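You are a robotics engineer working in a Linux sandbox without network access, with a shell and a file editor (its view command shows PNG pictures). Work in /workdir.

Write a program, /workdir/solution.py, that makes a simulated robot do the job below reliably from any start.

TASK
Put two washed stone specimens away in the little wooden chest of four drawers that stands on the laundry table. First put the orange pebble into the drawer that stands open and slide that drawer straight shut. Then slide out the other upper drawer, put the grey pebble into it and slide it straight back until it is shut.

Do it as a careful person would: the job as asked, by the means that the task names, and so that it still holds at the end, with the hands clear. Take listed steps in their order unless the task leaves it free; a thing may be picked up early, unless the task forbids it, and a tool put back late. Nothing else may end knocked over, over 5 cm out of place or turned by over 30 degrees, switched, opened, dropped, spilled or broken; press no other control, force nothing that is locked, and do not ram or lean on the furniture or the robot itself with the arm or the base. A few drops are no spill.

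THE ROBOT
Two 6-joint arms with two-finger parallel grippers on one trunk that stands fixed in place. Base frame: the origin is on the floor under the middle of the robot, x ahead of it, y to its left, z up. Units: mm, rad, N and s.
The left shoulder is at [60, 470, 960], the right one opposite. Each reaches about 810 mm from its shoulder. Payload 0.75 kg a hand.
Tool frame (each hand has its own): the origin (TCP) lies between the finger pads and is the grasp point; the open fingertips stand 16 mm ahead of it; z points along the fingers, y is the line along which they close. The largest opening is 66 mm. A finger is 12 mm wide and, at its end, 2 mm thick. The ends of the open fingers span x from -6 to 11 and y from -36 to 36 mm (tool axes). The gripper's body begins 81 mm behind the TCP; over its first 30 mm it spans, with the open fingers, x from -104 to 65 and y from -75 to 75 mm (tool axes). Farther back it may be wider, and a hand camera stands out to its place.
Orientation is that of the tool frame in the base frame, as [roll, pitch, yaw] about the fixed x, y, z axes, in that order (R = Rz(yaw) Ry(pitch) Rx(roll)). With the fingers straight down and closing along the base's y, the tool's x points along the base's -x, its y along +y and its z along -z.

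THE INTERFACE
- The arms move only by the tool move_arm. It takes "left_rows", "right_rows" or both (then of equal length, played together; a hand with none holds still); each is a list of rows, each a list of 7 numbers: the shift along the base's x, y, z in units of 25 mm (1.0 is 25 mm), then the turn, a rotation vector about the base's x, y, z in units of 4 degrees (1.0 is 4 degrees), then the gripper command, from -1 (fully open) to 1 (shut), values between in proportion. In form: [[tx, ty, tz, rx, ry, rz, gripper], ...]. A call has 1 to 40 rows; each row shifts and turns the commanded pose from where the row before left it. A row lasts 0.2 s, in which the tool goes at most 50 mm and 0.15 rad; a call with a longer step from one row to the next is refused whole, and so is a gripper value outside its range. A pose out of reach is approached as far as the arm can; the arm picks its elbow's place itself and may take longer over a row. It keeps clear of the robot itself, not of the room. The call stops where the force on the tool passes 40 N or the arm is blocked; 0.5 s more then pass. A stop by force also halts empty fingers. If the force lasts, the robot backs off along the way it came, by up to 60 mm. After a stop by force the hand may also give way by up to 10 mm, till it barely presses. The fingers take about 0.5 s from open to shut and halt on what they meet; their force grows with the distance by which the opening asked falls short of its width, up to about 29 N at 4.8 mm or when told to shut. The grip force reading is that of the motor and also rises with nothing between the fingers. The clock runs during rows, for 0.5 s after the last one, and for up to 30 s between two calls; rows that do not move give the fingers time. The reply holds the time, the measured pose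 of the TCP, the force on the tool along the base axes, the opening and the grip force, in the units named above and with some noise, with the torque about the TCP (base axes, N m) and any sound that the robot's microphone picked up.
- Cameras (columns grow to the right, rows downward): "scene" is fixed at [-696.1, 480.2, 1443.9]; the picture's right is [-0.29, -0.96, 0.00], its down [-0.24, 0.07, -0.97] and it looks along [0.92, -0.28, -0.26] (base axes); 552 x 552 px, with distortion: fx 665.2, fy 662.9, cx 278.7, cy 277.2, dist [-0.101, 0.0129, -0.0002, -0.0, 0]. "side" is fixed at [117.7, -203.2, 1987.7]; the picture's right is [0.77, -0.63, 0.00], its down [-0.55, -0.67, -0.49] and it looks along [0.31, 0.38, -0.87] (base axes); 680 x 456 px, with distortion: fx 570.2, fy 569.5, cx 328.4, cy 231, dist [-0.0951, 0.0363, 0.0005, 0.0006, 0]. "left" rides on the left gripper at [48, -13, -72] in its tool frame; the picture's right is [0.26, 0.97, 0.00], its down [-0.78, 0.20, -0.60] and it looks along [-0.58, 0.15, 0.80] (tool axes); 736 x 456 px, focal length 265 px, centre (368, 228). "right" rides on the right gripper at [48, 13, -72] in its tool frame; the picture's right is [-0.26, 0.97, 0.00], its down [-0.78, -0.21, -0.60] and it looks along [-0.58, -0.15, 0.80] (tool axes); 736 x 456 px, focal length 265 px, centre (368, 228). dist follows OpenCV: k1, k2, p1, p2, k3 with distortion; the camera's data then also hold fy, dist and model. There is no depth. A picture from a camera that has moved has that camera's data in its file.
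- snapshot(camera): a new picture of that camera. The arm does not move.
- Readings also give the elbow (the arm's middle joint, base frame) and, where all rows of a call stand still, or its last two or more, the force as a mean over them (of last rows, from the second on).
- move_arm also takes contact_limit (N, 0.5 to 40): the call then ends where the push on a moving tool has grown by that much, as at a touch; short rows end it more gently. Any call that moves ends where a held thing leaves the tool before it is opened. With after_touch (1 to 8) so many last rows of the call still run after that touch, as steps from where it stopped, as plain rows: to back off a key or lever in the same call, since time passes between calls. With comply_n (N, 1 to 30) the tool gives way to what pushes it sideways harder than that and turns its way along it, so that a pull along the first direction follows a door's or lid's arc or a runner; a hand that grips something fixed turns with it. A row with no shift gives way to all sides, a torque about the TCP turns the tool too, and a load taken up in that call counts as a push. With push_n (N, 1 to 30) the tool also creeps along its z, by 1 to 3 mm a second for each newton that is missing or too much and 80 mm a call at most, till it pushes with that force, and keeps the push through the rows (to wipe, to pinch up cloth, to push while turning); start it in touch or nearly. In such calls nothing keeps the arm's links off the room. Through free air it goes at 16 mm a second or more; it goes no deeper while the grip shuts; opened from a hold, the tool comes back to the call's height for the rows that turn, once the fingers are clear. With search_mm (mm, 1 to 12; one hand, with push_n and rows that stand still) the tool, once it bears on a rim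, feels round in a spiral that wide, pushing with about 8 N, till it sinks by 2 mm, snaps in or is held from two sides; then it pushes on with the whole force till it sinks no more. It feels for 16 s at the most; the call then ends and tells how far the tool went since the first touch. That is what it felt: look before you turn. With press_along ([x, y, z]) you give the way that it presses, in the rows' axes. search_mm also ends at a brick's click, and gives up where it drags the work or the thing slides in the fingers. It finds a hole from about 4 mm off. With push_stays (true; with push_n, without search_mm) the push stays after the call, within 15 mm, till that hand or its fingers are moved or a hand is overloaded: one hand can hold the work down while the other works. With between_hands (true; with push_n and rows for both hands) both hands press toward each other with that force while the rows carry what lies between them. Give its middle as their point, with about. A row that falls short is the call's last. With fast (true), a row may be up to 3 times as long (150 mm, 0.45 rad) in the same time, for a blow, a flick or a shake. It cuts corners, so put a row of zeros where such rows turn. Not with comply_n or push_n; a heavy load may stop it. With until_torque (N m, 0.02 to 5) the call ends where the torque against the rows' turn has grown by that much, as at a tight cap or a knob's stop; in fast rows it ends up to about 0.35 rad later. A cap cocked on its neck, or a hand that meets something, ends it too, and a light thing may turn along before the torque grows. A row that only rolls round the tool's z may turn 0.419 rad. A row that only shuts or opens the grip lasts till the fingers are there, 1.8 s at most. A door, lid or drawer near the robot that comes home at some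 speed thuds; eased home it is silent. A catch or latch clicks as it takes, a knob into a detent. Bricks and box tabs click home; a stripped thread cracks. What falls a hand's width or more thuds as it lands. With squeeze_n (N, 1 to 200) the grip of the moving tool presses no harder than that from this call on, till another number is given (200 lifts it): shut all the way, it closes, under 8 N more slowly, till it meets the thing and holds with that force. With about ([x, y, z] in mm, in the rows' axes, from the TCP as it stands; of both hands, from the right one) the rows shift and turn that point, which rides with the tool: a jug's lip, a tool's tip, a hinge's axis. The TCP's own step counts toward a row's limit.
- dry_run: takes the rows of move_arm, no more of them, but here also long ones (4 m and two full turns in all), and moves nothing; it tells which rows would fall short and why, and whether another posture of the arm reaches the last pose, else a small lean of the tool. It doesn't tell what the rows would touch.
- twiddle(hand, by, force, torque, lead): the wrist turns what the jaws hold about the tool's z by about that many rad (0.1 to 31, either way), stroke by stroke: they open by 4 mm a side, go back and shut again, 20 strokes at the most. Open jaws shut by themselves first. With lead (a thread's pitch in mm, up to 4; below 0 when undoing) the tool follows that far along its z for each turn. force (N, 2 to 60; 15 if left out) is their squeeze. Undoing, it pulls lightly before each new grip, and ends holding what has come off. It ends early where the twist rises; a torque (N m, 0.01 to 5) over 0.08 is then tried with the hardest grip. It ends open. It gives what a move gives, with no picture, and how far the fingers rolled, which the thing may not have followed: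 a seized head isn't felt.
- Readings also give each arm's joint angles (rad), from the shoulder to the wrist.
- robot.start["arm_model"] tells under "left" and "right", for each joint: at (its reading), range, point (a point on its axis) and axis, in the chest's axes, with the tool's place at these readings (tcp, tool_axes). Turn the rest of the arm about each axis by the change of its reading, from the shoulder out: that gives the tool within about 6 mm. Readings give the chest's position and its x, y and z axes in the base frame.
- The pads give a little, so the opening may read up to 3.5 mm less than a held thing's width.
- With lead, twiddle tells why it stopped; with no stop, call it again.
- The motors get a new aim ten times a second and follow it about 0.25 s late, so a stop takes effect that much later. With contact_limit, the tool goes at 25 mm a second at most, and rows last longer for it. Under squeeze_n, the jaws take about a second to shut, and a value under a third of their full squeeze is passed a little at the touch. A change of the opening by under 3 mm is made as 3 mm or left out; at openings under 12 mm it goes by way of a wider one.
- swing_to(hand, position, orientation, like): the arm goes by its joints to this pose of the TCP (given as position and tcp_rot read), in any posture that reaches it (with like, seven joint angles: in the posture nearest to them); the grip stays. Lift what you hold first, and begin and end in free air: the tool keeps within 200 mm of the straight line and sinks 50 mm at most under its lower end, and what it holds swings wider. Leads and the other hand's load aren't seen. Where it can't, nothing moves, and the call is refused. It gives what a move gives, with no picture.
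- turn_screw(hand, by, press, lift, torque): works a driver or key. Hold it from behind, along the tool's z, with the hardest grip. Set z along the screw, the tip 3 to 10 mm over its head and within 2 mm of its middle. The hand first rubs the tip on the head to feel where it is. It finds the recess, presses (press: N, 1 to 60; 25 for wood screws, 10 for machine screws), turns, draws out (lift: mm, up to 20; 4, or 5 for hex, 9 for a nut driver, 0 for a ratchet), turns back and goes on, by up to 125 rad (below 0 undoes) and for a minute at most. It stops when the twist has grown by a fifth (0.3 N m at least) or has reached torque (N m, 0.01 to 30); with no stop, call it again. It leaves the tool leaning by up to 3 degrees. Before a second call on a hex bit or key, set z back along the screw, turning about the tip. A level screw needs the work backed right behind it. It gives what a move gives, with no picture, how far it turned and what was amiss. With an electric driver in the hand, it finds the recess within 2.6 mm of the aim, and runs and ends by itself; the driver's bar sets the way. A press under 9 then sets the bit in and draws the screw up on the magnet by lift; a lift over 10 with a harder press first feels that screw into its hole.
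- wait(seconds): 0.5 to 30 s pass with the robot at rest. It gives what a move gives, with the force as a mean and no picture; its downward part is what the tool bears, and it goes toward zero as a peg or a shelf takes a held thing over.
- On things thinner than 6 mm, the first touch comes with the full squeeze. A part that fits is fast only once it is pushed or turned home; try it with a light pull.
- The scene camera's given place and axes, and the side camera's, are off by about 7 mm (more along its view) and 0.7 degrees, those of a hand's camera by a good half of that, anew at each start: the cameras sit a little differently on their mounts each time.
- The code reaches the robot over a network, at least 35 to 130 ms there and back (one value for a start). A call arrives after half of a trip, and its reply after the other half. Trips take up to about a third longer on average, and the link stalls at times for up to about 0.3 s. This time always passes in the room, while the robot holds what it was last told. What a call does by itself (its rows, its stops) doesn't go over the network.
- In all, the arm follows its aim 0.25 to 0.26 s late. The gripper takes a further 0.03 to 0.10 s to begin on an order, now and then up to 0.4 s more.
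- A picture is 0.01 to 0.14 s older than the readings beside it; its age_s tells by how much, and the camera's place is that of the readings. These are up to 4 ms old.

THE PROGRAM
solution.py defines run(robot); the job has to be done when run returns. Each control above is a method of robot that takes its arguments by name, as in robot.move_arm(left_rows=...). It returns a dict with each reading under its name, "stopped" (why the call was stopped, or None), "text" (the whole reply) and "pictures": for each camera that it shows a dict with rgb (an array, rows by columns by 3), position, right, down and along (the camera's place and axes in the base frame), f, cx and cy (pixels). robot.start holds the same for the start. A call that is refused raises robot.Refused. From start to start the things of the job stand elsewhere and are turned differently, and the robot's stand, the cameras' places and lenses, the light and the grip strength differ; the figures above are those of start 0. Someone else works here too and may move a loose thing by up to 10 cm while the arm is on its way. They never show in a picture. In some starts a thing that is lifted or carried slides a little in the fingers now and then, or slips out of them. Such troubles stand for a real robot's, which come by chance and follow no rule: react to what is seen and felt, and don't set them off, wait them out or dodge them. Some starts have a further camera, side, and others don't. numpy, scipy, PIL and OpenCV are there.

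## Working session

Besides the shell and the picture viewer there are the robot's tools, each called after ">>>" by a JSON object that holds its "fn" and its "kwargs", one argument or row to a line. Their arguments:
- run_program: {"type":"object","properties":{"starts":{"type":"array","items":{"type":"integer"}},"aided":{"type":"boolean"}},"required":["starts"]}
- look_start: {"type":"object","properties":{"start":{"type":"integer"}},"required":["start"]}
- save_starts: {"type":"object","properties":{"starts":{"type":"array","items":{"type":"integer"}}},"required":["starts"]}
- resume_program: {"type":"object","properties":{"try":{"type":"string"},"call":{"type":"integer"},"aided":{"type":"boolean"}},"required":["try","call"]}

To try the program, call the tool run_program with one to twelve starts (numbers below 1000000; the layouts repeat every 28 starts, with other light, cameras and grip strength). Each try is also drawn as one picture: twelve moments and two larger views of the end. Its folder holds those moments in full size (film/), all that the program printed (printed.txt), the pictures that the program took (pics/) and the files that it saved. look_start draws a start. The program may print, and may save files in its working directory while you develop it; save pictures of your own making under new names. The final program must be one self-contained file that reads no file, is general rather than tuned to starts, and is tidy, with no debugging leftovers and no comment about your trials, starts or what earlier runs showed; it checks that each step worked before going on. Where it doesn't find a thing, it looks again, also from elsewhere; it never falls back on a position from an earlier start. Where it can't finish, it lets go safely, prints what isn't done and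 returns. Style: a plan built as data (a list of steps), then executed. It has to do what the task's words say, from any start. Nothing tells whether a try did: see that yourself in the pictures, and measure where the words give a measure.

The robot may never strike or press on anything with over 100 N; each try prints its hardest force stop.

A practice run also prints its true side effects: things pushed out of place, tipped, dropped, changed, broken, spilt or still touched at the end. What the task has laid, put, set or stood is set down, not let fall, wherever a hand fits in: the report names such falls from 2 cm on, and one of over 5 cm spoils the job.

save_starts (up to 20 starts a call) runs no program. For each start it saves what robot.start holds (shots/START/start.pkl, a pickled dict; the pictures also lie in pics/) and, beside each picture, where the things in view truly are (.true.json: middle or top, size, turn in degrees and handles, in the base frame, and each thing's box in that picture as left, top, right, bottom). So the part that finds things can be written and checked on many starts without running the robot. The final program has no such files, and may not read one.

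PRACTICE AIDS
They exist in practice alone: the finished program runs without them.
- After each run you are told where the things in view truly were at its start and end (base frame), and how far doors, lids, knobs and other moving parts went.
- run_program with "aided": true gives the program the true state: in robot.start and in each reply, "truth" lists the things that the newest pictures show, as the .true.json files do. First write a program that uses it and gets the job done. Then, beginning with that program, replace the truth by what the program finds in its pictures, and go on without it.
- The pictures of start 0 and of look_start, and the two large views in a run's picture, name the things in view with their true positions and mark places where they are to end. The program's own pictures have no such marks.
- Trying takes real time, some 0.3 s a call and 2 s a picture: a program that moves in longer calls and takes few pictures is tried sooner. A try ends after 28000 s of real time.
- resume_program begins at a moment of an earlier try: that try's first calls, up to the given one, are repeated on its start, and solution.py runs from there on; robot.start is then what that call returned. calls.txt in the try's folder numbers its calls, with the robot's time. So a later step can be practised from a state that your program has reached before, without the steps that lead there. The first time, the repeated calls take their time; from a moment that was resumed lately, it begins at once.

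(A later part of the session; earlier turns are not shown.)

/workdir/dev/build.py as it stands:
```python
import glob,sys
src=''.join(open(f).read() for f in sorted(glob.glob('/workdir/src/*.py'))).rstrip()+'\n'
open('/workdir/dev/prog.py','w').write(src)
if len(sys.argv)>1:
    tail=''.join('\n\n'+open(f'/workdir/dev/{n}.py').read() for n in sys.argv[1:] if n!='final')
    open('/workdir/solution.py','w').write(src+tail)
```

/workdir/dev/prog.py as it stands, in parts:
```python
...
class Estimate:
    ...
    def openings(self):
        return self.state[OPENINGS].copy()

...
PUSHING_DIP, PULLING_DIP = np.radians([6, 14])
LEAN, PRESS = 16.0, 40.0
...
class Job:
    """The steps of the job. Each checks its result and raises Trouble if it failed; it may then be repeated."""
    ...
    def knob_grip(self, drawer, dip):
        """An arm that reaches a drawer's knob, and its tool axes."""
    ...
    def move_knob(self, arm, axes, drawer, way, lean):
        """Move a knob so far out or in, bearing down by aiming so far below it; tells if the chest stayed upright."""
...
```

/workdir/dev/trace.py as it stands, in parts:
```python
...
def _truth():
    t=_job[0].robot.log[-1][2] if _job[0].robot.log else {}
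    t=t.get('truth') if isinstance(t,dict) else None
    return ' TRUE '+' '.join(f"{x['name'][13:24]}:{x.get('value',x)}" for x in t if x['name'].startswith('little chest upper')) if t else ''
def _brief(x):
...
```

```bash
cd /workdir && sed -i "s/x.get('value',x)/x.get('now')/" dev/trace.py && cat > dev/x5.py <<'E'
_sh=Job.shut;_done=set()
def _shut(j,w):
    if w not in _done:
        _done.add(w);d=j.drawers[w];arm,axes=j.knob_grip(d,PUSHING_DIP)
        j.move_knob(arm,axes,d,(4 if w=='open' else 3)-j.estimate.openings[d],LEAN)
    return _sh(j,w)
PLAN=[(n,_shut if f is _sh else f,a) for n,f,a in PLAN]
E
python3 dev/build.py trace x5 log && cp -r src dev/src_014 && python3 -c "import solution" && rm -f trace.txt
```

```text
(no output)
```

>>> {"fn": "run_program", "kwargs": {
  "starts": [15,20,9,69,4,77,24],
  "aided": true
}}

```text
start 15: the program ran to its end; ended at 349 s after 162 calls; force stops 0; side effects: none; picture: runs/014_start15/film.png
truly, at the start (base frame, mm): agate pebble middle [475.0, -195.0, 910.0], turned -14.0 degrees; upper right drawer of the little chest top [553.0, 16.0, 980.0], turned -90.0 degrees; little chest upper right drawer middle [552.0, 16.0, 1001.0], slid to 55.0 (shut 0.0, open 55.0); little chest upper left drawer middle [607.0, 123.0, 1001.0], slid to 0.0 (shut 0.0, open 55.0); granite pebble middle [336.0, -23.0, 915.0], turned -22.0 degrees; spray bottle trigger middle [350.0, -453.0, 1125.0], turned to -0.0 degrees (shut 0.0, open 20.0); spray bottle middle [350.0, -490.0, 1035.0], turned -90.0 degrees; fuse box cover middle [330.0, 584.0, 1357.0], turned to -0.0 degrees (shut 0.0, open 100.0); fuse box main breaker middle [214.0, 600.0, 1381.0], turned to 28.0 degrees (shut -28.0, open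 28.0); fuse box oven breaker middle [420.0, 605.0, 1379.0], turned to 28.0 degrees (shut -28.0, open 28.0); mussel shell middle [489.0, -319.0, 910.0], turned -90.0 degrees; iron heat dial middle [650.0, -365.0, 979.0], turned to 0.0 degrees (shut 0.0, open 270.0); laundry table left drawer middle [416.0, 282.0, 798.0], slid to 0.0 (shut 0.0, open 270.0); iron middle [650.0, -350.0, 976.0], turned -90.0 degrees
truly, at the end (base frame, mm): agate pebble middle [614.0, 25.0, 990.0], turned -45.0 degrees; little chest upper right drawer middle [612.0, 13.0, 1001.0], slid to 0.7 (shut 0.0, open 55.0); little chest upper left drawer middle [606.0, 120.0, 1001.0], slid to 3.1 (shut 0.0, open 55.0); granite pebble middle [613.0, 111.0, 994.0], turned 17.0 degrees; upper left drawer of the little chest top [607.0, 120.0, 980.0], turned -88.0 degrees; spray bottle trigger middle [350.0, -453.0, 1125.0], turned to -0.0 degrees (shut 0.0, open 20.0); fuse box cover middle [330.0, 584.0, 1357.0], turned to -0.0 degrees (shut 0.0, open 100.0); fuse box main breaker middle [214.0, 600.0, 1381.0], turned to 28.0 degrees (shut -28.0, open 28.0); spray bottle middle [350.0, -490.0, 1035.0], turned -90.0 degrees; fuse box oven breaker middle [420.0, 605.0, 1379.0], turned to 28.0 degrees (shut -28.0, open 28.0); mussel shell middle [489.0, -319.0, 910.0], turned -90.0 degrees
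truly, parts that move: little chest upper right drawer slides from 0 (shut) to 55 (open) mm: 55 at the start, 0.7 to 55 on the way, 0.7 at the end; little chest upper left drawer slides from 0 (shut) to 55 (open) mm: 0 at the start, 0 to 55 on the way, 3.1 at the end; spray bottle trigger turns from 0 (shut) to 20 (open) degrees: -0 at the start, -0 to -0 on the way, -0 at the end; fuse box cover turns from 0 (shut) to 100 (open) degrees: -0 at the start, -0 to -0 on the way, -0 at the end; fuse box main breaker turns from -28 (shut) to 28 (open) degrees: 28 at the start, 28 to 28 on the way, 28 at the end; fuse box oven breaker turns from -28 (shut) to 28 (open) degrees: 28 at the start, 28 to 28 on the way, 28 at the end; iron heat dial turns from 0 (shut) to 270 (open) degrees: 0 at the start, 0 to 0 on the way, 0 at the end; laundry table left drawer slides from 0 (shut) to 270 (open) mm: 0 at the start, 0 to 0 on the way, 0 at the end
Done: both pebbles are in their drawers, and the drawers are shut.
real 1275 s

start 20: the program ran to its end; ended at 481 s after 233 calls; force stops 0; side effects: none; picture: runs/014_start20/film.png
truly, at the start (base frame, mm): agate pebble middle [327.0, -164.0, 910.0], turned 65.0 degrees; upper right drawer of the little chest top [553.0, 16.0, 980.0], turned -90.0 degrees; little chest upper right drawer middle [552.0, 16.0, 1001.0], slid to 55.0 (shut 0.0, open 55.0); little chest upper left drawer middle [607.0, 123.0, 1001.0], slid to 0.0 (shut 0.0, open 55.0); granite pebble middle [488.0, 226.0, 915.0], turned -163.0 degrees; spray bottle trigger middle [350.0, -453.0, 1125.0], turned to -0.0 degrees (shut 0.0, open 20.0); spray bottle middle [350.0, -490.0, 1035.0], turned -90.0 degrees; fuse box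 cover middle [330.0, 584.0, 1357.0], turned to -0.0 degrees (shut 0.0, open 100.0); fuse box sockets breaker middle [258.0, 605.0, 1379.0], turned to 28.0 degrees (shut -28.0, open 28.0); fuse box lights breaker middle [240.0, 605.0, 1379.0], turned to 28.0 degrees (shut -28.0, open 28.0); fuse box main breaker middle [214.0, 600.0, 1381.0], turned to 28.0 degrees (shut -28.0, open 28.0); fuse box oven breaker middle [420.0, 605.0, 1379.0], turned to 28.0 degrees (shut -28.0, open 28.0); iron heat dial middle [650.0, -365.0, 979.0], turned to 0.0 degrees (shut 0.0, open 270.0); mussel shell middle [441.0, -178.0, 910.0], turned -90.0 degrees; laundry table left drawer middle [416.0, 282.0, 798.0], slid to 0.0 (shut 0.0, open 270.0); iron middle [650.0, -350.0, 976.0], turned -90.0 degrees
truly, at the end (base frame, mm): agate pebble middle [622.0, -10.0, 990.0], turned 168.0 degrees; upper right drawer of the little chest top [608.0, 17.0, 980.0], turned -90.0 degrees; little chest upper right drawer middle [607.0, 17.0, 1001.0], slid to 0.6 (shut 0.0, open 55.0); little chest upper left drawer middle [606.0, 124.0, 1001.0], slid to 2.5 (shut 0.0, open 55.0); granite pebble middle [623.0, 118.0, 994.0], turned 127.0 degrees; spray bottle trigger middle [350.0, -453.0, 1125.0], turned to -0.0 degrees (shut 0.0, open 20.0); fuse box cover middle [330.0, 584.0, 1357.0], turned to -0.0 degrees (shut 0.0, open 100.0); fuse box lights breaker middle [240.0, 605.0, 1379.0], turned to 28.0 degrees (shut -28.0, open 28.0); fuse box main breaker middle [214.0, 600.0, 1381.0], turned to 28.0 degrees (shut -28.0, open 28.0); spray bottle middle [350.0, -490.0, 1035.0], turned -90.0 degrees; fuse box oven breaker middle [420.0, 605.0, 1379.0], turned to 28.0 degrees (shut -28.0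, open 28.0); mussel shell middle [441.0, -178.0, 910.0], turned -90.0 degrees
truly, parts that move: little chest upper right drawer slides from 0 (shut) to 55 (open) mm: 55 at the start, -0 to 55 on the way, 0.6 at the end; little chest upper left drawer slides from 0 (shut) to 55 (open) mm: 0 at the start, 0 to 55 on the way, 2.5 at the end; spray bottle trigger turns from 0 (shut) to 20 (open) degrees: -0 at the start, -0 to -0 on the way, -0 at the end; fuse box cover turns from 0 (shut) to 100 (open) degrees: -0 at the start, -0 to -0 on the way, -0 at the end; fuse box sockets breaker turns from -28 (shut) to 28 (open) degrees: 28 at the start, 28 to 28 on the way, 28 at the end; fuse box lights breaker turns from -28 (shut) to 28 (open) degrees: 28 at the start, 28 to 28 on the way, 28 at the end; fuse box main breaker turns from -28 (shut) to 28 (open) degrees: 28 at the start, 28 to 28 on the way, 28 at the end; fuse box oven breaker turns from -28 (shut) to 28 (open) degrees: 28 at the start, 28 to 28 on the way, 28 at the end
  STOP call 22 stopped in row 11 (left hand): the held thing left the tool; the commanded pose is now the measured one
put the orange pebble into the open drawer: the orange pebble slipped out
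slide out the other upper drawer: the chest was not seen where it was expected
  STOP call 185 stopped in row 7 (left hand): the held thing left the tool; the commanded pose is now the measured one
put the grey pebble into it: the grey pebble slipped out
Done: both pebbles are in their drawers, and the drawers are shut.
real 1878 s

start 9: the program ran to its end; ended at 335 s after 162 calls; force stops 0; side effects: none; picture: runs/014_start9/film.png
truly, at the start (base frame, mm): agate pebble middle [395.0, 56.0, 910.0], turned 160.0 degrees; upper right drawer of the little chest top [603.0, 66.0, 980.0], turned -90.0 degrees; little chest upper right drawer middle [602.0, 66.0, 1001.0], slid to 55.0 (shut 0.0, open 55.0); little chest upper left drawer middle [657.0, 173.0, 1001.0], slid to 0.0 (shut 0.0, open 55.0); granite pebble middle [436.0, 220.0, 915.0], turned 58.0 degrees; upper left drawer of the little chest top [658.0, 173.0, 980.0], turned -90.0 degrees; spray bottle trigger middle [400.0, -403.0, 1125.0], turned to -0.0 degrees (shut 0.0, open 20.0); spray bottle middle [400.0, -440.0, 1035.0], turned -90.0 degrees; laundry table left drawer middle [466.0, 332.0, 798.0], slid to 0.0 (shut 0.0, open 270.0)
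truly, at the end (base frame, mm): agate pebble middle [667.0, 58.0, 990.0], turned 167.0 degrees; upper right drawer of the little chest top [656.0, 66.0, 980.0], turned -90.0 degrees; little chest upper right drawer middle [656.0, 66.0, 1001.0], slid to 0.0 (shut 0.0, open 55.0); little chest upper left drawer middle [654.0, 173.0, 1001.0], slid to 2.1 (shut 0.0, open 55.0); granite pebble middle [671.0, 164.0, 994.0], turned 150.0 degrees; upper left drawer of the little chest top [654.0, 173.0, 980.0], turned -90.0 degrees; spray bottle trigger middle [400.0, -403.0, 1125.0], turned to -0.0 degrees (shut 0.0, open 20.0); spray bottle middle [400.0, -440.0, 1035.0], turned -90.0 degrees
truly, parts that move: little chest upper right drawer slides from 0 (shut) to 55 (open) mm: 55 at the start, -0 to 55 on the way, 0 at the end; little chest upper left drawer slides from 0 (shut) to 55 (open) mm: 0 at the start, 0 to 54.9 on the way, 2.1 at the end; spray bottle trigger turns from 0 (shut) to 20 (open) degrees: -0 at the start, -0 to -0 on the way, -0 at the end; laundry table left drawer slides from 0 (shut) to 270 (open) mm: 0 at the start, 0 to 0 on the way, 0 at the end; little chest lower left drawer slides from 0 (shut) to 55 (open) mm: 0 at the start, 0 to 0 on the way, 0 at the end; little chest lower right drawer slides from 0 (shut) to 55 (open) mm: 0 at the start, 0 to 0 on the way, 0 at the end; laundry table right drawer slides from 0 (shut) to 270 (open) mm: 0 at the start, 0 to 0 on the way, 0 at the end; iron heat dial turns from 0 (shut) to 270 (open) degrees: 0 at the start, 0 to 0 on the way, 0 at the end
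Done: both pebbles are in their drawers, and the drawers are shut.
real 1251 s

start 69: the program ran to its end; ended at 434 s after 201 calls; force stops 0; side effects: none; picture: runs/014_start69/film.png
truly, at the start (base frame, mm): agate pebble middle [361.0, -184.0, 910.0], turned 145.0 degrees; upper right drawer of the little chest top [603.0, 166.0, 980.0], turned -90.0 degrees; little chest upper right drawer middle [602.0, 166.0, 1001.0], slid to 55.0 (shut 0.0, open 55.0); little chest upper left drawer middle [657.0, 273.0, 1001.0], slid to 0.0 (shut 0.0, open 55.0); granite pebble middle [541.0, 250.0, 915.0], turned -113.0 degrees; upper left drawer of the little chest top [658.0, 273.0, 980.0], turned -90.0 degrees; spray bottle trigger middle [400.0, -303.0, 1125.0], turned to -0.0 degrees (shut 0.0, open 20.0); spray bottle middle [400.0, -340.0, 1035.0], turned -90.0 degrees; mussel shell middle [539.0, -185.0, 910.0], turned -90.0 degrees
truly, at the end (base frame, mm): agate pebble middle [655.0, 162.0, 990.0], turned -164.0 degrees; upper right drawer of the little chest top [654.0, 168.0, 980.0], turned -91.0 degrees; little chest upper right drawer middle [653.0, 168.0, 1001.0], slid to 0.0 (shut 0.0, open 55.0); little chest upper left drawer middle [656.0, 275.0, 1001.0], slid to -0.0 (shut 0.0, open 55.0); granite pebble middle [643.0, 280.0, 994.0], turned -114.0 degrees; upper left drawer of the little chest top [657.0, 275.0, 980.0], turned -91.0 degrees; spray bottle trigger middle [400.0, -303.0, 1125.0], turned to -0.0 degrees (shut 0.0, open 20.0); spray bottle middle [400.0, -340.0, 1035.0], turned -90.0 degrees; mussel shell middle [539.0, -185.0, 910.0], turned -90.0 degrees
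truly, parts that move: little chest upper right drawer slides from 0 (shut) to 55 (open) mm: 55 at the start, -0 to 55 on the way, 0 at the end; little chest upper left drawer slides from 0 (shut) to 55 (open) mm: 0 at the start, 0 to 54.2 on the way, -0 at the end; spray bottle trigger turns from 0 (shut) to 20 (open) degrees: -0 at the start, -0 to -0 on the way, -0 at the end; little chest lower left drawer slides from 0 (shut) to 55 (open) mm: 0 at the start, 0 to 0 on the way, 0 at the end; little chest lower right drawer slides from 0 (shut) to 55 (open) mm: 0 at the start, 0 to 0 on the way, 0 at the end; laundry table left drawer slides from 0 (shut) to 270 (open) mm: 0 at the start, 0 to 0 on the way, 0 at the end; laundry table right drawer slides from 0 (shut) to 270 (open) mm: 0 at the start, 0 to 0 on the way, 0 at the end; iron heat dial turns from 0 (shut) to 270 (open) degrees: 0 at the start, 0 to 0 on the way, 0 at the end
Done: both pebbles are in their drawers, and the drawers are shut.
real 1645 s

start 4: the program ran to its end; ended at 356 s after 171 calls; force stops 0; side effects: none; picture: runs/014_start4/film.png
truly, at the start (base frame, mm): agate pebble middle [304.0, -62.0, 910.0], turned 110.0 degrees; upper right drawer of the little chest top [553.0, 116.0, 980.0], turned -90.0 degrees; little chest upper right drawer middle [552.0, 116.0, 1001.0], slid to 55.0 (shut 0.0, open 55.0); little chest upper left drawer middle [607.0, 223.0, 1001.0], slid to 0.0 (shut 0.0, open 55.0); granite pebble middle [336.0, 302.0, 915.0], turned 16.0 degrees; upper left drawer of the little chest top [608.0, 223.0, 980.0], turned -90.0 degrees; spray bottle trigger middle [350.0, -353.0, 1125.0], turned to -0.0 degrees (shut 0.0,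 open 20.0); spray bottle middle [350.0, -390.0, 1035.0], turned -90.0 degrees; fuse box cover middle [330.0, 684.0, 1357.0], turned to -0.0 degrees (shut 0.0, open 100.0); little chest middle [613.0, 170.0, 975.0], turned -90.0 degrees; little chest lower left drawer middle [607.0, 223.0, 933.0], slid to 0.0 (shut 0.0, open 55.0); iron heat dial middle [650.0, -265.0, 979.0], turned to 0.0 degrees (shut 0.0, open 270.0); mussel shell middle [489.0, -149.0, 910.0], turned -90.0 degrees
truly, at the end (base frame, mm): agate pebble middle [611.0, 99.0, 990.0], turned -150.0 degrees; upper right drawer of the little chest top [614.0, 112.0, 980.0], turned -88.0 degrees; little chest upper right drawer middle [614.0, 112.0, 1001.0], slid to 0.1 (shut 0.0, open 55.0); little chest upper left drawer middle [610.0, 219.0, 1001.0], slid to 0.0 (shut 0.0, open 55.0); granite pebble middle [604.0, 217.0, 994.0], turned -13.0 degrees; spray bottle trigger middle [350.0, -353.0, 1125.0], turned to -0.0 degrees (shut 0.0, open 20.0); spray bottle middle [350.0, -390.0, 1035.0], turned -90.0 degrees; fuse box cover middle [330.0, 684.0, 1357.0], turned to -0.0 degrees (shut 0.0, open 100.0)
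truly, parts that move: little chest upper right drawer slides from 0 (shut) to 55 (open) mm: 55 at the start, -0 to 55 on the way, 0.1 at the end; little chest upper left drawer slides from 0 (shut) to 55 (open) mm: 0 at the start, 0 to 54.4 on the way, 0 at the end; spray bottle trigger turns from 0 (shut) to 20 (open) degrees: -0 at the start, -0 to -0 on the way, -0 at the end; fuse box cover turns from 0 (shut) to 100 (open) degrees: -0 at the start, -0 to -0 on the way, -0 at the end; little chest lower left drawer slides from 0 (shut) to 55 (open) mm: 0 at the start, 0 to 0 on the way, 0 at the end; iron heat dial turns from 0 (shut) to 270 (open) degrees: 0 at the start, 0 to 0 on the way, 0 at the end; little chest lower right drawer slides from 0 (shut) to 55 (open) mm: 0 at the start, 0 to 0 on the way, 0 at the end; buttons drawer slides from 0 (shut) to 122 (open) mm: 0 at the start, 0 to 0 on the way, 0 at the end
Done: both pebbles are in their drawers, and the drawers are shut.
real 1396 s

start 77: the program ran to its end; ended at 309 s after 148 calls; force stops 0; side effects: none; picture: runs/014_start77/film.png
truly, at the start (base frame, mm): agate pebble middle [365.0, 9.0, 910.0], turned -150.0 degrees; upper right drawer of the little chest top [603.0, -34.0, 980.0], turned -90.0 degrees; little chest upper right drawer middle [602.0, -34.0, 1001.0], slid to 55.0 (shut 0.0, open 55.0); little chest upper left drawer middle [657.0, 73.0, 1001.0], slid to 0.0 (shut 0.0, open 55.0); granite pebble middle [450.0, 123.0, 915.0], turned -141.0 degrees; upper left drawer of the little chest top [658.0, 73.0, 980.0], turned -90.0 degrees; spray bottle trigger middle [400.0, -503.0, 1125.0], turned to -0.0 degrees (shut 0.0, open 20.0); spray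 bottle middle [400.0, -540.0, 1035.0], turned -90.0 degrees; fuse box cover middle [380.0, 534.0, 1357.0], turned to -0.0 degrees (shut 0.0, open 100.0); fuse box oven breaker middle [470.0, 555.0, 1379.0], turned to 28.0 degrees (shut -28.0, open 28.0); iron heat dial middle [700.0, -415.0, 979.0], turned to 0.0 degrees (shut 0.0, open 270.0)
truly, at the end (base frame, mm): agate pebble middle [662.0, -27.0, 990.0], turned -173.0 degrees; little chest upper right drawer middle [655.0, -32.0, 1001.0], slid to 2.7 (shut 0.0, open 55.0); little chest upper left drawer middle [655.0, 75.0, 1001.0], slid to 2.6 (shut 0.0, open 55.0); granite pebble middle [668.0, 71.0, 994.0], turned -47.0 degrees; upper left drawer of the little chest top [656.0, 75.0, 980.0], turned -90.0 degrees; spray bottle trigger middle [400.0, -503.0, 1125.0], turned to -0.0 degrees (shut 0.0, open 20.0); fuse box cover middle [380.0, 534.0, 1357.0], turned to -0.0 degrees (shut 0.0, open 100.0); fuse box oven breaker middle [470.0, 555.0, 1379.0], turned to 28.0 degrees (shut -28.0, open 28.0); spray bottle middle [400.0, -540.0, 1035.0], turned -90.0 degrees
truly, parts that move: little chest upper right drawer slides from 0 (shut) to 55 (open) mm: 55 at the start, 2.7 to 55 on the way, 2.7 at the end; little chest upper left drawer slides from 0 (shut) to 55 (open) mm: 0 at the start, 0 to 54.7 on the way, 2.6 at the end; spray bottle trigger turns from 0 (shut) to 20 (open) degrees: -0 at the start, -0 to -0 on the way, -0 at the end; fuse box cover turns from 0 (shut) to 100 (open) degrees: -0 at the start, -0 to -0 on the way, -0 at the end; fuse box oven breaker turns from -28 (shut) to 28 (open) degrees: 28 at the start, 28 to 28 on the way, 28 at the end; iron heat dial turns from 0 (shut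) to 270 (open) degrees: 0 at the start, 0 to 0 on the way, 0 at the end; little chest lower left drawer slides from 0 (shut) to 55 (open) mm: 0 at the start, 0 to 0 on the way, 0 at the end; little chest lower right drawer slides from 0 (shut) to 55 (open) mm: 0 at the start, 0 to 0 on the way, 0 at the end
Done: both pebbles are in their drawers, and the drawers are shut.
real 1149 s

start 24: the program ran to its end; ended at 366 s after 182 calls; force stops 0; side effects: none; picture: runs/014_start24/film.png
truly, at the start (base frame, mm): agate pebble middle [506.0, 114.0, 910.0], turned -26.0 degrees; upper right drawer of the little chest top [553.0, 116.0, 980.0], turned -90.0 degrees; little chest upper right drawer middle [552.0, 116.0, 1001.0], slid to 55.0 (shut 0.0, open 55.0); little chest upper left drawer middle [607.0, 223.0, 1001.0], slid to 0.0 (shut 0.0, open 55.0); granite pebble middle [316.0, 309.0, 915.0], turned -91.0 degrees; spray bottle trigger middle [350.0, -353.0, 1125.0], turned to -0.0 degrees (shut 0.0, open 20.0); spray bottle middle [350.0, -390.0, 1035.0], turned -90.0 degrees; little chest middle [613.0, 170.0, 975.0], turned -90.0 degrees; little chest lower left drawer middle [607.0, 223.0, 933.0], slid to 0.0 (shut 0.0, open 55.0); iron heat dial middle [650.0, -265.0, 979.0], turned to 0.0 degrees (shut 0.0, open 270.0)
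truly, at the end (base frame, mm): agate pebble middle [594.0, 114.0, 990.0], turned -36.0 degrees; upper right drawer of the little chest top [610.0, 115.0, 980.0], turned -90.0 degrees; little chest upper right drawer middle [610.0, 115.0, 1001.0], slid to 0.0 (shut 0.0, open 55.0); little chest upper left drawer middle [609.0, 222.0, 1001.0], slid to 0.1 (shut 0.0, open 55.0); granite pebble middle [605.0, 222.0, 994.0], turned -11.0 degrees; spray bottle trigger middle [350.0, -353.0, 1125.0], turned to -0.0 degrees (shut 0.0, open 20.0); spray bottle middle [350.0, -390.0, 1035.0], turned -90.0 degrees
truly, parts that move: little chest upper right drawer slides from 0 (shut) to 55 (open) mm: 55 at the start, 0 to 55 on the way, 0 at the end; little chest upper left drawer slides from 0 (shut) to 55 (open) mm: 0 at the start, 0 to 54 on the way, 0.1 at the end; spray bottle trigger turns from 0 (shut) to 20 (open) degrees: -0 at the start, -0 to -0 on the way, -0 at the end; little chest lower left drawer slides from 0 (shut) to 55 (open) mm: 0 at the start, 0 to 0 on the way, 0 at the end; iron heat dial turns from 0 (shut) to 270 (open) degrees: 0 at the start, 0 to 0 on the way, 0 at the end; little chest lower right drawer slides from 0 (shut) to 55 (open) mm: 0 at the start, 0 to 0 on the way, 0 at the end; laundry table left drawer slides from 0 (shut) to 270 (open) mm: 0 at the start, 0 to 0 on the way, 0 at the end; buttons drawer slides from 0 (shut) to 122 (open) mm: 0 at the start, 0 to 0 on the way, 0 at the end
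Done: both pebbles are in their drawers, and the drawers are shut.
real 1342 s
```

```bash
cd /workdir/runs && for s in 15 20 9 69 4 77 24; do echo == $s; grep "measure_drawer\|plan_press\|! \|move_knob.*False" 014_start$s/trace.txt | sed 's/=> None//; s/measure_drawer  left//; s/upper //g; s/follow left touch//' | cut -c1-150 | head -24; done
```

```text
== 15
[ 64   136s]  -  1 [ 548.4    1.4 1011.4]  chest [566.1  56.  900.1] yaw 1.0 o [-0.3  8.6] dragged 3 TRUE right:9.0 left :0.0
[ 77   164s]    -  1 [ 559.7   -0.3 1011.3]  chest [567.4  53.8 900.1] yaw 1.6 o [-0.3  0.4] dragged 4 TRUE right:0.7 left :0.0
[ 79   168s]  - plan_press right 0 => pose[ 588.1  -35.8 1066. ]t57 
[ 80   174s]  - plan_press right 0 => pose[ 588.1  -35.8 1066. ]t57 
[ 99   218s]    -  0 [ 540.9  106.8 1011.5]  chest [568.3  54.3 900.1] yaw 1.5 o [14.8  0.4] dragged 5 TRUE right:0.7 left :15.2
[116   250s]    -  0 [ 501.3  107.5 1011.5]  chest [568.2  54.5 900.2] yaw 1.4 o [55.3  0.4] dragged 6 TRUE right:0.7 left :55.0
[161   343s]  -  0 [ 553.5  106.9 1011.4]  chest [567.3  54.7 900. ] yaw 1.6 o [2.5 0.3] dragged 6 TRUE right:0.7 left :3.1
== 20
[ 23    38s]  ! pick  orange pebble stone[ 273.5 -183.8  910. ][20.  30.6 40.7]s0.89 (left right) Trouble('the orange pebble slipped out')
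[ 23    38s] ! stow  orange pebble open Trouble('the orange pebble slipped out')
[ 74   132s]  -  1 [ 518.4  -26.1 1011.8]  chest [536.4  26.4 900.5] yaw -4.7 o [-0.4  3.4] dragged 0 TRUE right:4.0 left :0.0
[ 87   159s]    -  1 [ 523.5  -26.5 1011.9]  chest [536.6  26.5 900.6] yaw -4.5 o [-0.4  0.3] dragged 1 TRUE right:0.6 left :0.0
[ 89   163s]  - plan_press right 0 => pose[ 551.   -63.3 1067.8]t45 
[ 97   180s]  - plan_press right 0 => pose[ 589.3  -17.1 1065.5]t63 
[108   208s]    ! check_chest  left Trouble('the chest was not seen where it was expected')
[108   208s]   ! move_knob  left arr 0 15.0 16.0 Trouble('the chest was not seen where it was expected')
[108   208s]  ! slide  left arr 0 55.0 Trouble('the chest was not seen where it was expected')
[109   210s] ! slide_out  other Trouble('the chest was not seen where it was expected')
[111   217s]  - plan_press right 0 => pose[ 581.5  -31.6 1066.4]t60 
[113   222s]  - plan_press right 0 => pose[ 581.5  -31.6 1066.4]t60 
[130   264s]    -  0 [ 540.3  113.8 1012.3]  chest [565.3  59.7 901. ] yaw -0.9 o [15.3  0.2] dragged 2 TRUE right:0.6 left :15.5
[147   296s]    -  0 [ 502.3  114.1 1012.3]  chest [564.9  59.9 901. ] yaw -0.8 o [51.6  0.1] dragged 2 TRUE right:0.6 left :54.8
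[159   322s]    -  0 [ 501.4  114.6 1012.2]  chest [565.   59.9 900.9] yaw -0.8 o [51.9  0.2] dragged 1 TRUE right:0.6 left :54.9
[170   346s]    -  0 [ 502.1  114.3 1012.4]  chest [565.3  60.3 900.9] yaw -0.9 o [55.1  0.2] dragged 2 TRUE right:0.6 left :54.9
[186   379s]  ! pick  grey pebble stone[480.5 217.1 914.9][28.  31.9 33.8]s0.85 (left) Trouble('the grey pebble slipped out')
[186   379s] ! stow  grey pebble other Trouble('the grey pebble slipped out')
[232   475s]  -  0 [ 553.7  114.3 1012.2]  chest [564.9  61.1 900.9] yaw -1.3 o [2.  0.2] dragged 2 TRUE right:0.6 left :2.5
== 9
[ 56   104s]  -  1 [ 611.1   70.3 1012.6]  chest [625.1 124.4 901.3] yaw -0.1 o [-0.3  4.2] dragged 0 TRUE right:4.6 left :0.0
[ 68   130s]    -  1 [ 616.6   69.3 1012.7]  chest [625.4 123.6 901.4] yaw 0.1 o [-0.3 -0.4] dragged 2 TRUE right:0.0 left :0.0
[ 70   134s]  - plan_press right 0 => pose[ 628.2   17.5 1064.5]t72 
[ 78   151s]  - plan_press right 0 => pose[ 621.5   16.3 1063.9]t78 
[ 94   190s]    -  0 [ 598.3  174.4 1013.6]  chest [622.5 120.5 902.3] yaw -0.4 o [13.8 -0.3] dragged 3 TRUE right:0.0 left :14.4
[113   226s]    -  0 [ 557.8  174.4 1013.7]  chest [622.6 120.9 902.4] yaw -0.6 o [55.  -0.2] dragged 4 TRUE right:0.0 left :54.8
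[161   329s]  -  0 [ 610.   173.9 1013.6]  chest [620.3 121.4 902.3] yaw -0.2 o [ 1.6 -0.3] dragged 3 TRUE right:0.0 left :2.1
== 69
[ 52   107s]  -  1 [ 612.   164.2 1011. ]  chest [625.1 217.9 899.6] yaw -0.2 o [-0.3  3.4] dragged -0 TRUE right:4.1 left :0.0
[ 66   137s]    -  1 [ 615.5  164.  1011. ]  chest [624.9 217.4 899.7] yaw -0.1 o [-0.3 -0.4] dragged 0 TRUE right:0.0 left :0.0
[ 68   141s]  - plan_press right 0  
[ 68   141s]  - plan_press right 0  
[ 84   175s]    -  0 [ 599.5  272.2 1011.2]  chest [623.3 217.  899.7] yaw 0.3 o [13.6 -0.3] dragged -1 TRUE right:0.0 left :14.0
[104   215s]    -  0 [ 557.5  271.  1011.2]  chest [621.7 217.7 899.8] yaw 0.2 o [52.2 -0.3] dragged -2 TRUE right:0.0 left :52.5
[116   244s]    -  0 [ 563.5  271.1 1011.3]  chest [621.7 217.9 899.8] yaw 0.1 o [46.9 -0.3] dragged -2 TRUE right:0.0 left :47.1
[116   244s]   - move_knob  left arr 0 2.8 16.0 => False chest [621.7 217.9 899.8] yaw 0.1 o [46.9 -0.3] dragged -2 TRUE right:0.0 left :47.1
[132   276s]    -  0 [ 559.   273.  1011.2]  chest [621.6 219.1 899.9] yaw -0.3 o [51.8 -0.3] dragged -1 TRUE right:0.0 left :51.7
[145   305s]    -  0 [ 557.1  273.5 1011.2]  chest [621.2 220.  899.9] yaw -0.9 o [53.8 -0.3] dragged -1 TRUE right:0.0 left :54.1
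[188   400s]  -  0 [ 609.2  274.6 1011.4]  chest [621.3 220.  899.9] yaw -1.0 o [ 3.5 -0.3] dragged -1 TRUE right:0.0 left :4.2
[200   429s]    -  0 [ 615.8  274.1 1011.4]  chest [622.6 220.6 900. ] yaw -1.5 o [-0.5 -0.3] dragged 1 TRUE right:0.0 left :-0.0
== 4
[ 54   104s]  -  1 [ 553.2  101.1 1011.4]  chest [569.2 155.8 900.1] yaw 0.3 o [-0.3  6.7] dragged 3 TRUE right:7.7 left :0.0
[ 66   131s]    -  1 [ 562.   100.1 1011.4]  chest [569.5 154.3 900.1] yaw 0.8 o [-0.3 -0.4] dragged 4 TRUE right:0.1 left :0.0
[ 68   134s]  - plan_press right 0 => pose[ 580.1   53.8 1063.2]t72 
[ 76   152s]  - plan_press right 0 => pose[ 579.2   60.1 1062. ]t78 
[ 95   193s]    -  0 [ 549.1  217.7 1011.7]  chest [576.  164.1 900.3] yaw 1.6 o [14.1 -0.4] dragged 5 TRUE right:0.1 left :14.5
[115   229s]    -  0 [ 510.3  217.9 1011.6]  chest [575.6 165.2 900.3] yaw 1.6 o [54.4 -0.4] dragged 5 TRUE right:0.1 left :54.4
[159   325s]  -  0 [ 560.6  217.  1011.5]  chest [575.5 164.2 900.2] yaw 1.9 o [ 2.6 -0.6] dragged 5 TRUE right:0.1 left :3.7
[170   351s]    -  0 [ 567.1  216.1 1011.5]  chest [576.9 163.4 900.2] yaw 1.9 o [-0.7 -0.6] dragged 7 TRUE right:0.1 left :0.0
== 77
[ 64   127s]  -  1 [ 607.7  -38.5 1012.5]  chest [619.5  16.4 901.2] yaw -0.0 o [-0.4  2.4] dragged -0 TRUE right:2.7 left :0.0
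[ 66   130s]  - plan_press right 0 => pose[ 636.1  -74.4 1066.1]t63 
[ 67   135s]  - plan_press right 0 => pose[ 636.1  -74.4 1066.1]t63 
[ 82   173s]    -  0 [ 596.8   71.3 1012.4]  chest [620.7  16.6 901.2] yaw -0.2 o [13.   2.3] dragged 1 TRUE right:2.7 left :13.7
[ 98   204s]    -  0 [ 556.6   70.8 1012.5]  chest [620.5  16.7 901.2] yaw -0.2 o [54.   2.3] dragged 1 TRUE right:2.7 left :54.6
[147   303s]  -  0 [ 609.    70.  1012.5]  chest [619.4  17.2 901.3] yaw -0.3 o [1.7 2.4] dragged 0 TRUE right:2.7 left :2.6
== 24
[ 56   106s]  -  1 [ 561.   115.3 1010.6]  chest [573.3 169.9 899.3] yaw 0.7 o [-0.3  3.8] dragged 1 TRUE right:5.0 left :0.0
[ 71   135s]    -  1 [ 566.8  117.  1010.6]  chest [573.7 169.3 899.3] yaw 1.0 o [-0.3 -0.4] dragged 1 TRUE right:-0.0 left :0.0
[ 73   139s]  - plan_press right 0 => pose[ 575.6   64.3 1061.1]t78 
[ 81   156s]  - plan_press right 0 => pose[ 582.5   68.  1062.1]t75 
[100   197s]    -  0 [ 550.2  228.8 1011. ]  chest [577.6 175.  899.6] yaw 1.1 o [14.  -0.4] dragged 3 TRUE right:0.0 left :15.0
[119   232s]    -  0 [ 510.6  228.2 1011. ]  chest [577.8 175.5 899.6] yaw 1.0 o [54.1 -0.4] dragged 3 TRUE right:0.0 left :54.0
[166   331s]  -  0 [ 563.3  230.1 1010.9]  chest [577.4 175.4 899.5] yaw 1.1 o [ 2.9 -0.6] dragged 3 TRUE right:0.0 left :4.0
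[181   361s]    -  0 [ 568.6  228.1 1010.9]  chest [577.8 175.2 899.6] yaw 0.9 o [-0.6 -0.6] dragged 4 TRUE right:0.0 left :0.1
```

```bash
cd /workdir/runs && for s in 014_start20 013_start20 013_start18; do echo == $s; grep "open_to left 0\|pick\|plan_grasp\|spot" $s/trace.txt | cut -c1-170 | head -22; done; grep -h "open_to .* 0 " 01[34]*/trace.txt | awk '{for(i=1;i<=NF;i++) if($i=="w" && $(i+1)>15) printf "%s ", $(i+1)}'
```

```text
== 014_start20
[ 11    18s]   - spot  view orange pebble 0.3 => stone[ 273.5 -183.8  910. ][20.  30.6 40.7]s0.89 
[ 11    18s]  > pick  orange pebble stone[ 273.5 -183.8  910. ][20.  30.6 40.7]s0.89 (left right)
[ 11    18s]   - plan_grasp left stone[ 273.5 -183.8  910. ][20.  30.6 40.7]  => pose[ 275.3 -179.4  916. ]t50 
[ 11    18s]   - plan_grasp left stone[ 273.5 -183.8  910. ][20.  30.6 40.7]  => pose[ 275.3 -179.4  916. ]t50 
[ 13    23s]   - spot  view orange pebble 0.1 => stone[ 274.9 -186.1  910. ][20.  32.1 39.6]s0.88 
[ 13    23s]   - plan_grasp left stone[ 274.9 -186.1  910. ][20.  32.1 39.6]  => pose[ 276.7 -181.6  916. ]t50 
[ 15    25s]   - spot  view orange pebble 0.1 => stone[ 277.5 -180.8  910. ][20.  28.8 44. ]s0.68 
[ 21    33s]   - open_to left 0 => None lag [ 0.2  0.7 -3.   0.4 -0.3 -0. ] w 29.3 F [7.0, -2.7, 9.8] q2 0.78
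[ 23    38s]  ! pick  orange pebble stone[ 273.5 -183.8  910. ][20.  30.6 40.7]s0.89 (left right) Trouble('the orange pebble slipped out')
[ 26    43s]   - spot  view orange pebble 0.3 => stone[ 288.3 -132.   910. ][20.  31.8 36. ]s0.95 
[ 26    43s]  > pick  orange pebble stone[ 288.3 -132.   910. ][20.  31.8 36. ]s0.95 (left right)
[ 26    43s]   - plan_grasp left stone[ 288.3 -132.   910. ][20.  31.8 36. ]  => pose[ 289.1 -129.7  917.3]t30 
[ 26    43s]   - plan_grasp left stone[ 288.3 -132.   910. ][20.  31.8 36. ]  => pose[ 289.1 -129.7  917.3]t30 
[ 28    47s]   - spot  view orange pebble 0.1 => stone[ 291.  -130.5  910. ][20.  30.7 36.4]s0.90 
[ 28    47s]   - plan_grasp left stone[ 291.  -130.5  910. ][20.  30.7 36.4]  => pose[ 291.8 -128.2  917.3]t30 
[ 30    48s]   - spot  view orange pebble 0.1 => stone[ 292.6 -128.5  910. ][20.  29.9 42.9]s0.80 
[ 36    57s]   - open_to left 0 => None lag [ 0.2 -0.3 -2.  -0.   0.2  0.2] w 30.4 F [-9.2, 16.7, 0.1] q2 0.77
[ 37    60s]  < pick  orange pebble stone[ 288.3 -132.   910. ][20.  31.8 36. ]s0.95 (left right) => left chest [536.8  24.2 900. ] yaw -5.3 o [-0.2 54.9]
[ 61   110s]  - open_to left 0 => None lag [-0.3  1.5 -0.8  0.5  0.3  0. ] w 10.4 F [11.0, -19.6, -0.6] q2 1.27
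[ 80   145s]    - open_to left 0 => None lag [-0.6  0.3 -1.3 -0.3  0.4  0.2] w 10.4 F [12.6, -22.8, -0.6] q2 1.09
[ 89   163s]   - spot  view grey pebble 0.3 => stone[462.8 189.2 914.6][28.  32.2 35. ]s0.86 
[ 89   163s]  - plan_grasp left stone[462.8 189.2 914.6][28.  32.2 35. ]  => pose[461.7 190.8 920.4]t5 
== 013_start20
[ 15    31s]   - spot  view orange pebble 0.3 => stone[ 322.6 -162.1  910.3][20.  31.  38.8]s0.93 
[ 15    31s]  > pick  orange pebble stone[ 322.6 -162.1  910.3][20.  31.  38.8]s0.93 (left right)
[ 15    31s]   - plan_grasp left stone[ 322.6 -162.1  910.3][20.  31.  38.8]  => pose[ 324.1 -157.5  916.3]t50 
[ 15    31s]   - plan_grasp left stone[ 322.6 -162.1  910.3][20.  31.  38.8]  => pose[ 324.1 -157.5  916.3]t50 
[ 17    36s]   - spot  view orange pebble 0.1 => stone[ 324.6 -162.5  910.3][20.  30.6 44. ]s0.80 
[ 17    36s]   - plan_grasp left stone[ 324.6 -162.5  910.3][20.  30.6 44. ]  => pose[ 326.1 -158.   916.3]t50 
[ 19    38s]   - spot  view orange pebble 0.1 => stone[ 325.8 -159.3  910.3][20.  30.3 44. ]s0.67 
[ 25    47s]   - open_to left 0 => None lag [-2.7  0.3 -3.6  0.5  0.1 -0.2] w 29.6 F [-7.9, 12.8, 7.3] q2 0.79
[ 26    49s]  < pick  orange pebble stone[ 322.6 -162.1  910.3][20.  31.  38.8]s0.93 (left right) => left chest [569.   68.7 900.3] yaw -0.5 o [-0.4 54.7]
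[ 52   100s]   - open_to left 0 => None lag [ 0.3 -0.5 -1.4  0.   0.2  0. ] w 10.4 F [10.3, -19.7, 0.2] q2 1.27
[ 66   124s]   - spot  view grey pebble 0.3 => stone[482.9 223.7 914.4][28.  31.7 33.9]s0.88 
[ 66   124s]  - plan_grasp left stone[482.9 223.7 914.4][28.  31.7 33.9]  => pose[481.4 225.  920.2]t5 
[ 73   136s]   - open_to left 0 => None lag [-0.4  0.3 -1.7  0.   0.3  0.2] w 11.6 F [-10.2, 10.8, 1.6] q2 1.56
[ 97   168s]   - open_to left 0 => None lag [-0.3  0.7 -3.2  0.5  0.2 -0. ] w 0.0 F [-2.6, 1.5, -6.3] q2 1.71
[110   184s]   - open_to left 0 => None lag [-1.1  0.7 -2.   0.5  0.1  0. ] w 10.4 F [-6.4, 7.8, 1.9] q2 1.68
[127   206s]   - open_to left 0 => None lag [-0.2  0.9 -1.  -0.1  0.1  0.2] w 0.0 F [1.7, -2.8, -7.0] q2 1.71
[140   222s]   - open_to left 0 => None lag [-1.5  0.  -1.7  0.1  0.4 -0.1] w 10.1 F [-7.6, 6.6, 2.8] q2 1.68
[154   240s]   - open_to left 0 => None lag [-0.1  1.3  0.3 -0.3 -0.1  0.2] w 0.0 F [-9.8, 12.2, 2.0] q2 1.71
[165   254s]   - open_to left 0 => None lag [-1.4  1.1 -3.4  0.1  0.8  0. ] w 0.0 F [-6.1, 7.5, 2.1] q2 1.69
== 013_start18
[ 15    33s]   - spot  view orange pebble 0.3 => stone[465.1 -44.2 910.7][20.  31.  38.3]s0.93 
[ 15    33s]  > pick  orange pebble stone[465.1 -44.2 910.7][20.  31.  38.3]s0.93 (left)
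[ 15    33s]   - plan_grasp left stone[465.1 -44.2 910.7][20.  31.  38.3]  => pose[463.6 -42.2 917.9]t30 
[ 15    33s]   - plan_grasp left stone[465.1 -44.2 910.7][20.  31.  38.3]  => pose[463.6 -42.2 917.9]t30 
[ 17    36s]   - spot  view orange pebble 0.1 => stone[464.9 -43.6 910.7][20.  30.8 41.8]s0.91 
[ 17    36s]   - plan_grasp left stone[464.9 -43.6 910.7][20.  30.8 41.8]  => pose[463.3 -41.7 917.9]t30 
[ 19    38s]   - spot  view orange pebble 0.1 => stone[464.6 -43.4 910.7][20.  31.2 43.3]s0.75 
[ 25    47s]   - open_to left 0 => None lag [ 0.5  1.6 -4.   0.8  0.5 -0.2] w 30.2 F [-7.4, 10.5, 4.7] q2 0.93
[ 27    51s]  ! pick  orange pebble stone[465.1 -44.2 910.7][20.  31.  38.3]s0.93 (left) Trouble('the orange pebble slipped out')
[ 30    54s]   - spot  view orange pebble 0.3 => stone[461.  -36.2 910.7][20.  31.5 38.3]s0.93 
[ 30    54s]  > pick  orange pebble stone[461.  -36.2 910.7][20.  31.5 38.3]s0.93 (left)
[ 30    54s]   - plan_grasp left stone[461.  -36.2 910.7][20.  31.5 38.3]  => pose[459.9 -34.8 918.1]t25 
[ 30    54s]   - plan_grasp left stone[461.  -36.2 910.7][20.  31.5 38.3]  => pose[459.9 -34.8 918.1]t25 
[ 32    57s]   - spot  view orange pebble 0.1 => stone[460.1 -36.1 910.7][20.  30.8 40.7]s0.92 
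[ 32    57s]   - plan_grasp left stone[460.1 -36.1 910.7][20.  30.8 40.7]  => pose[459.  -34.7 918.1]t25 
[ 34    59s]   - spot  view orange pebble 0.1 => stone[460.3 -35.9 910.7][20.  31.4 42.7]s0.70 
[ 40    68s]   - open_to left 0 => None lag [ 0.2  1.2 -3.7  0.3  0.2 -0.1] w 30.4 F [-6.1, 5.1, 10.1] q2 0.82
[ 41    71s]  < pick  orange pebble stone[461.  -36.2 910.7][20.  31.5 38.3]s0.93 (left) => left chest [579.8 175.2 900.7] yaw 0.3 o [-0.2 54.7]
[ 64   120s]   - open_to left 0 => None lag [-0.3  0.7 -1.3 -0.2  0.1 -0.3] w 10.4 F [-8.5, 12.0, 1.6] q2 1.73
[ 87   150s]   - open_to left 0 => None lag [ 0.1 -0.9 -1.5 -0.  -0.1  0. ] w 10.4 F [2.7, -2.1, -1.2] q2 1.58
[ 93   161s]   - spot  view grey pebble 0.3 => stone[490.  219.7 914.5][28.  32.3 34.1]s0.80 
[ 93   161s]  - plan_grasp left stone[490.  219.7 914.5][28.  32.3 34.1]  => None 
34.8 33.1 30.1 30.2 30.4 33.1 33.0 34.3 32.9 29.6 31.0 32.5 32.5 29.9 30.1 30.0 32.8 29.3 30.4 33.9 32.2 26.4 33.0 30.8 32.9 31.0 34.3 29.9 33.0 30.3 33.0 
```

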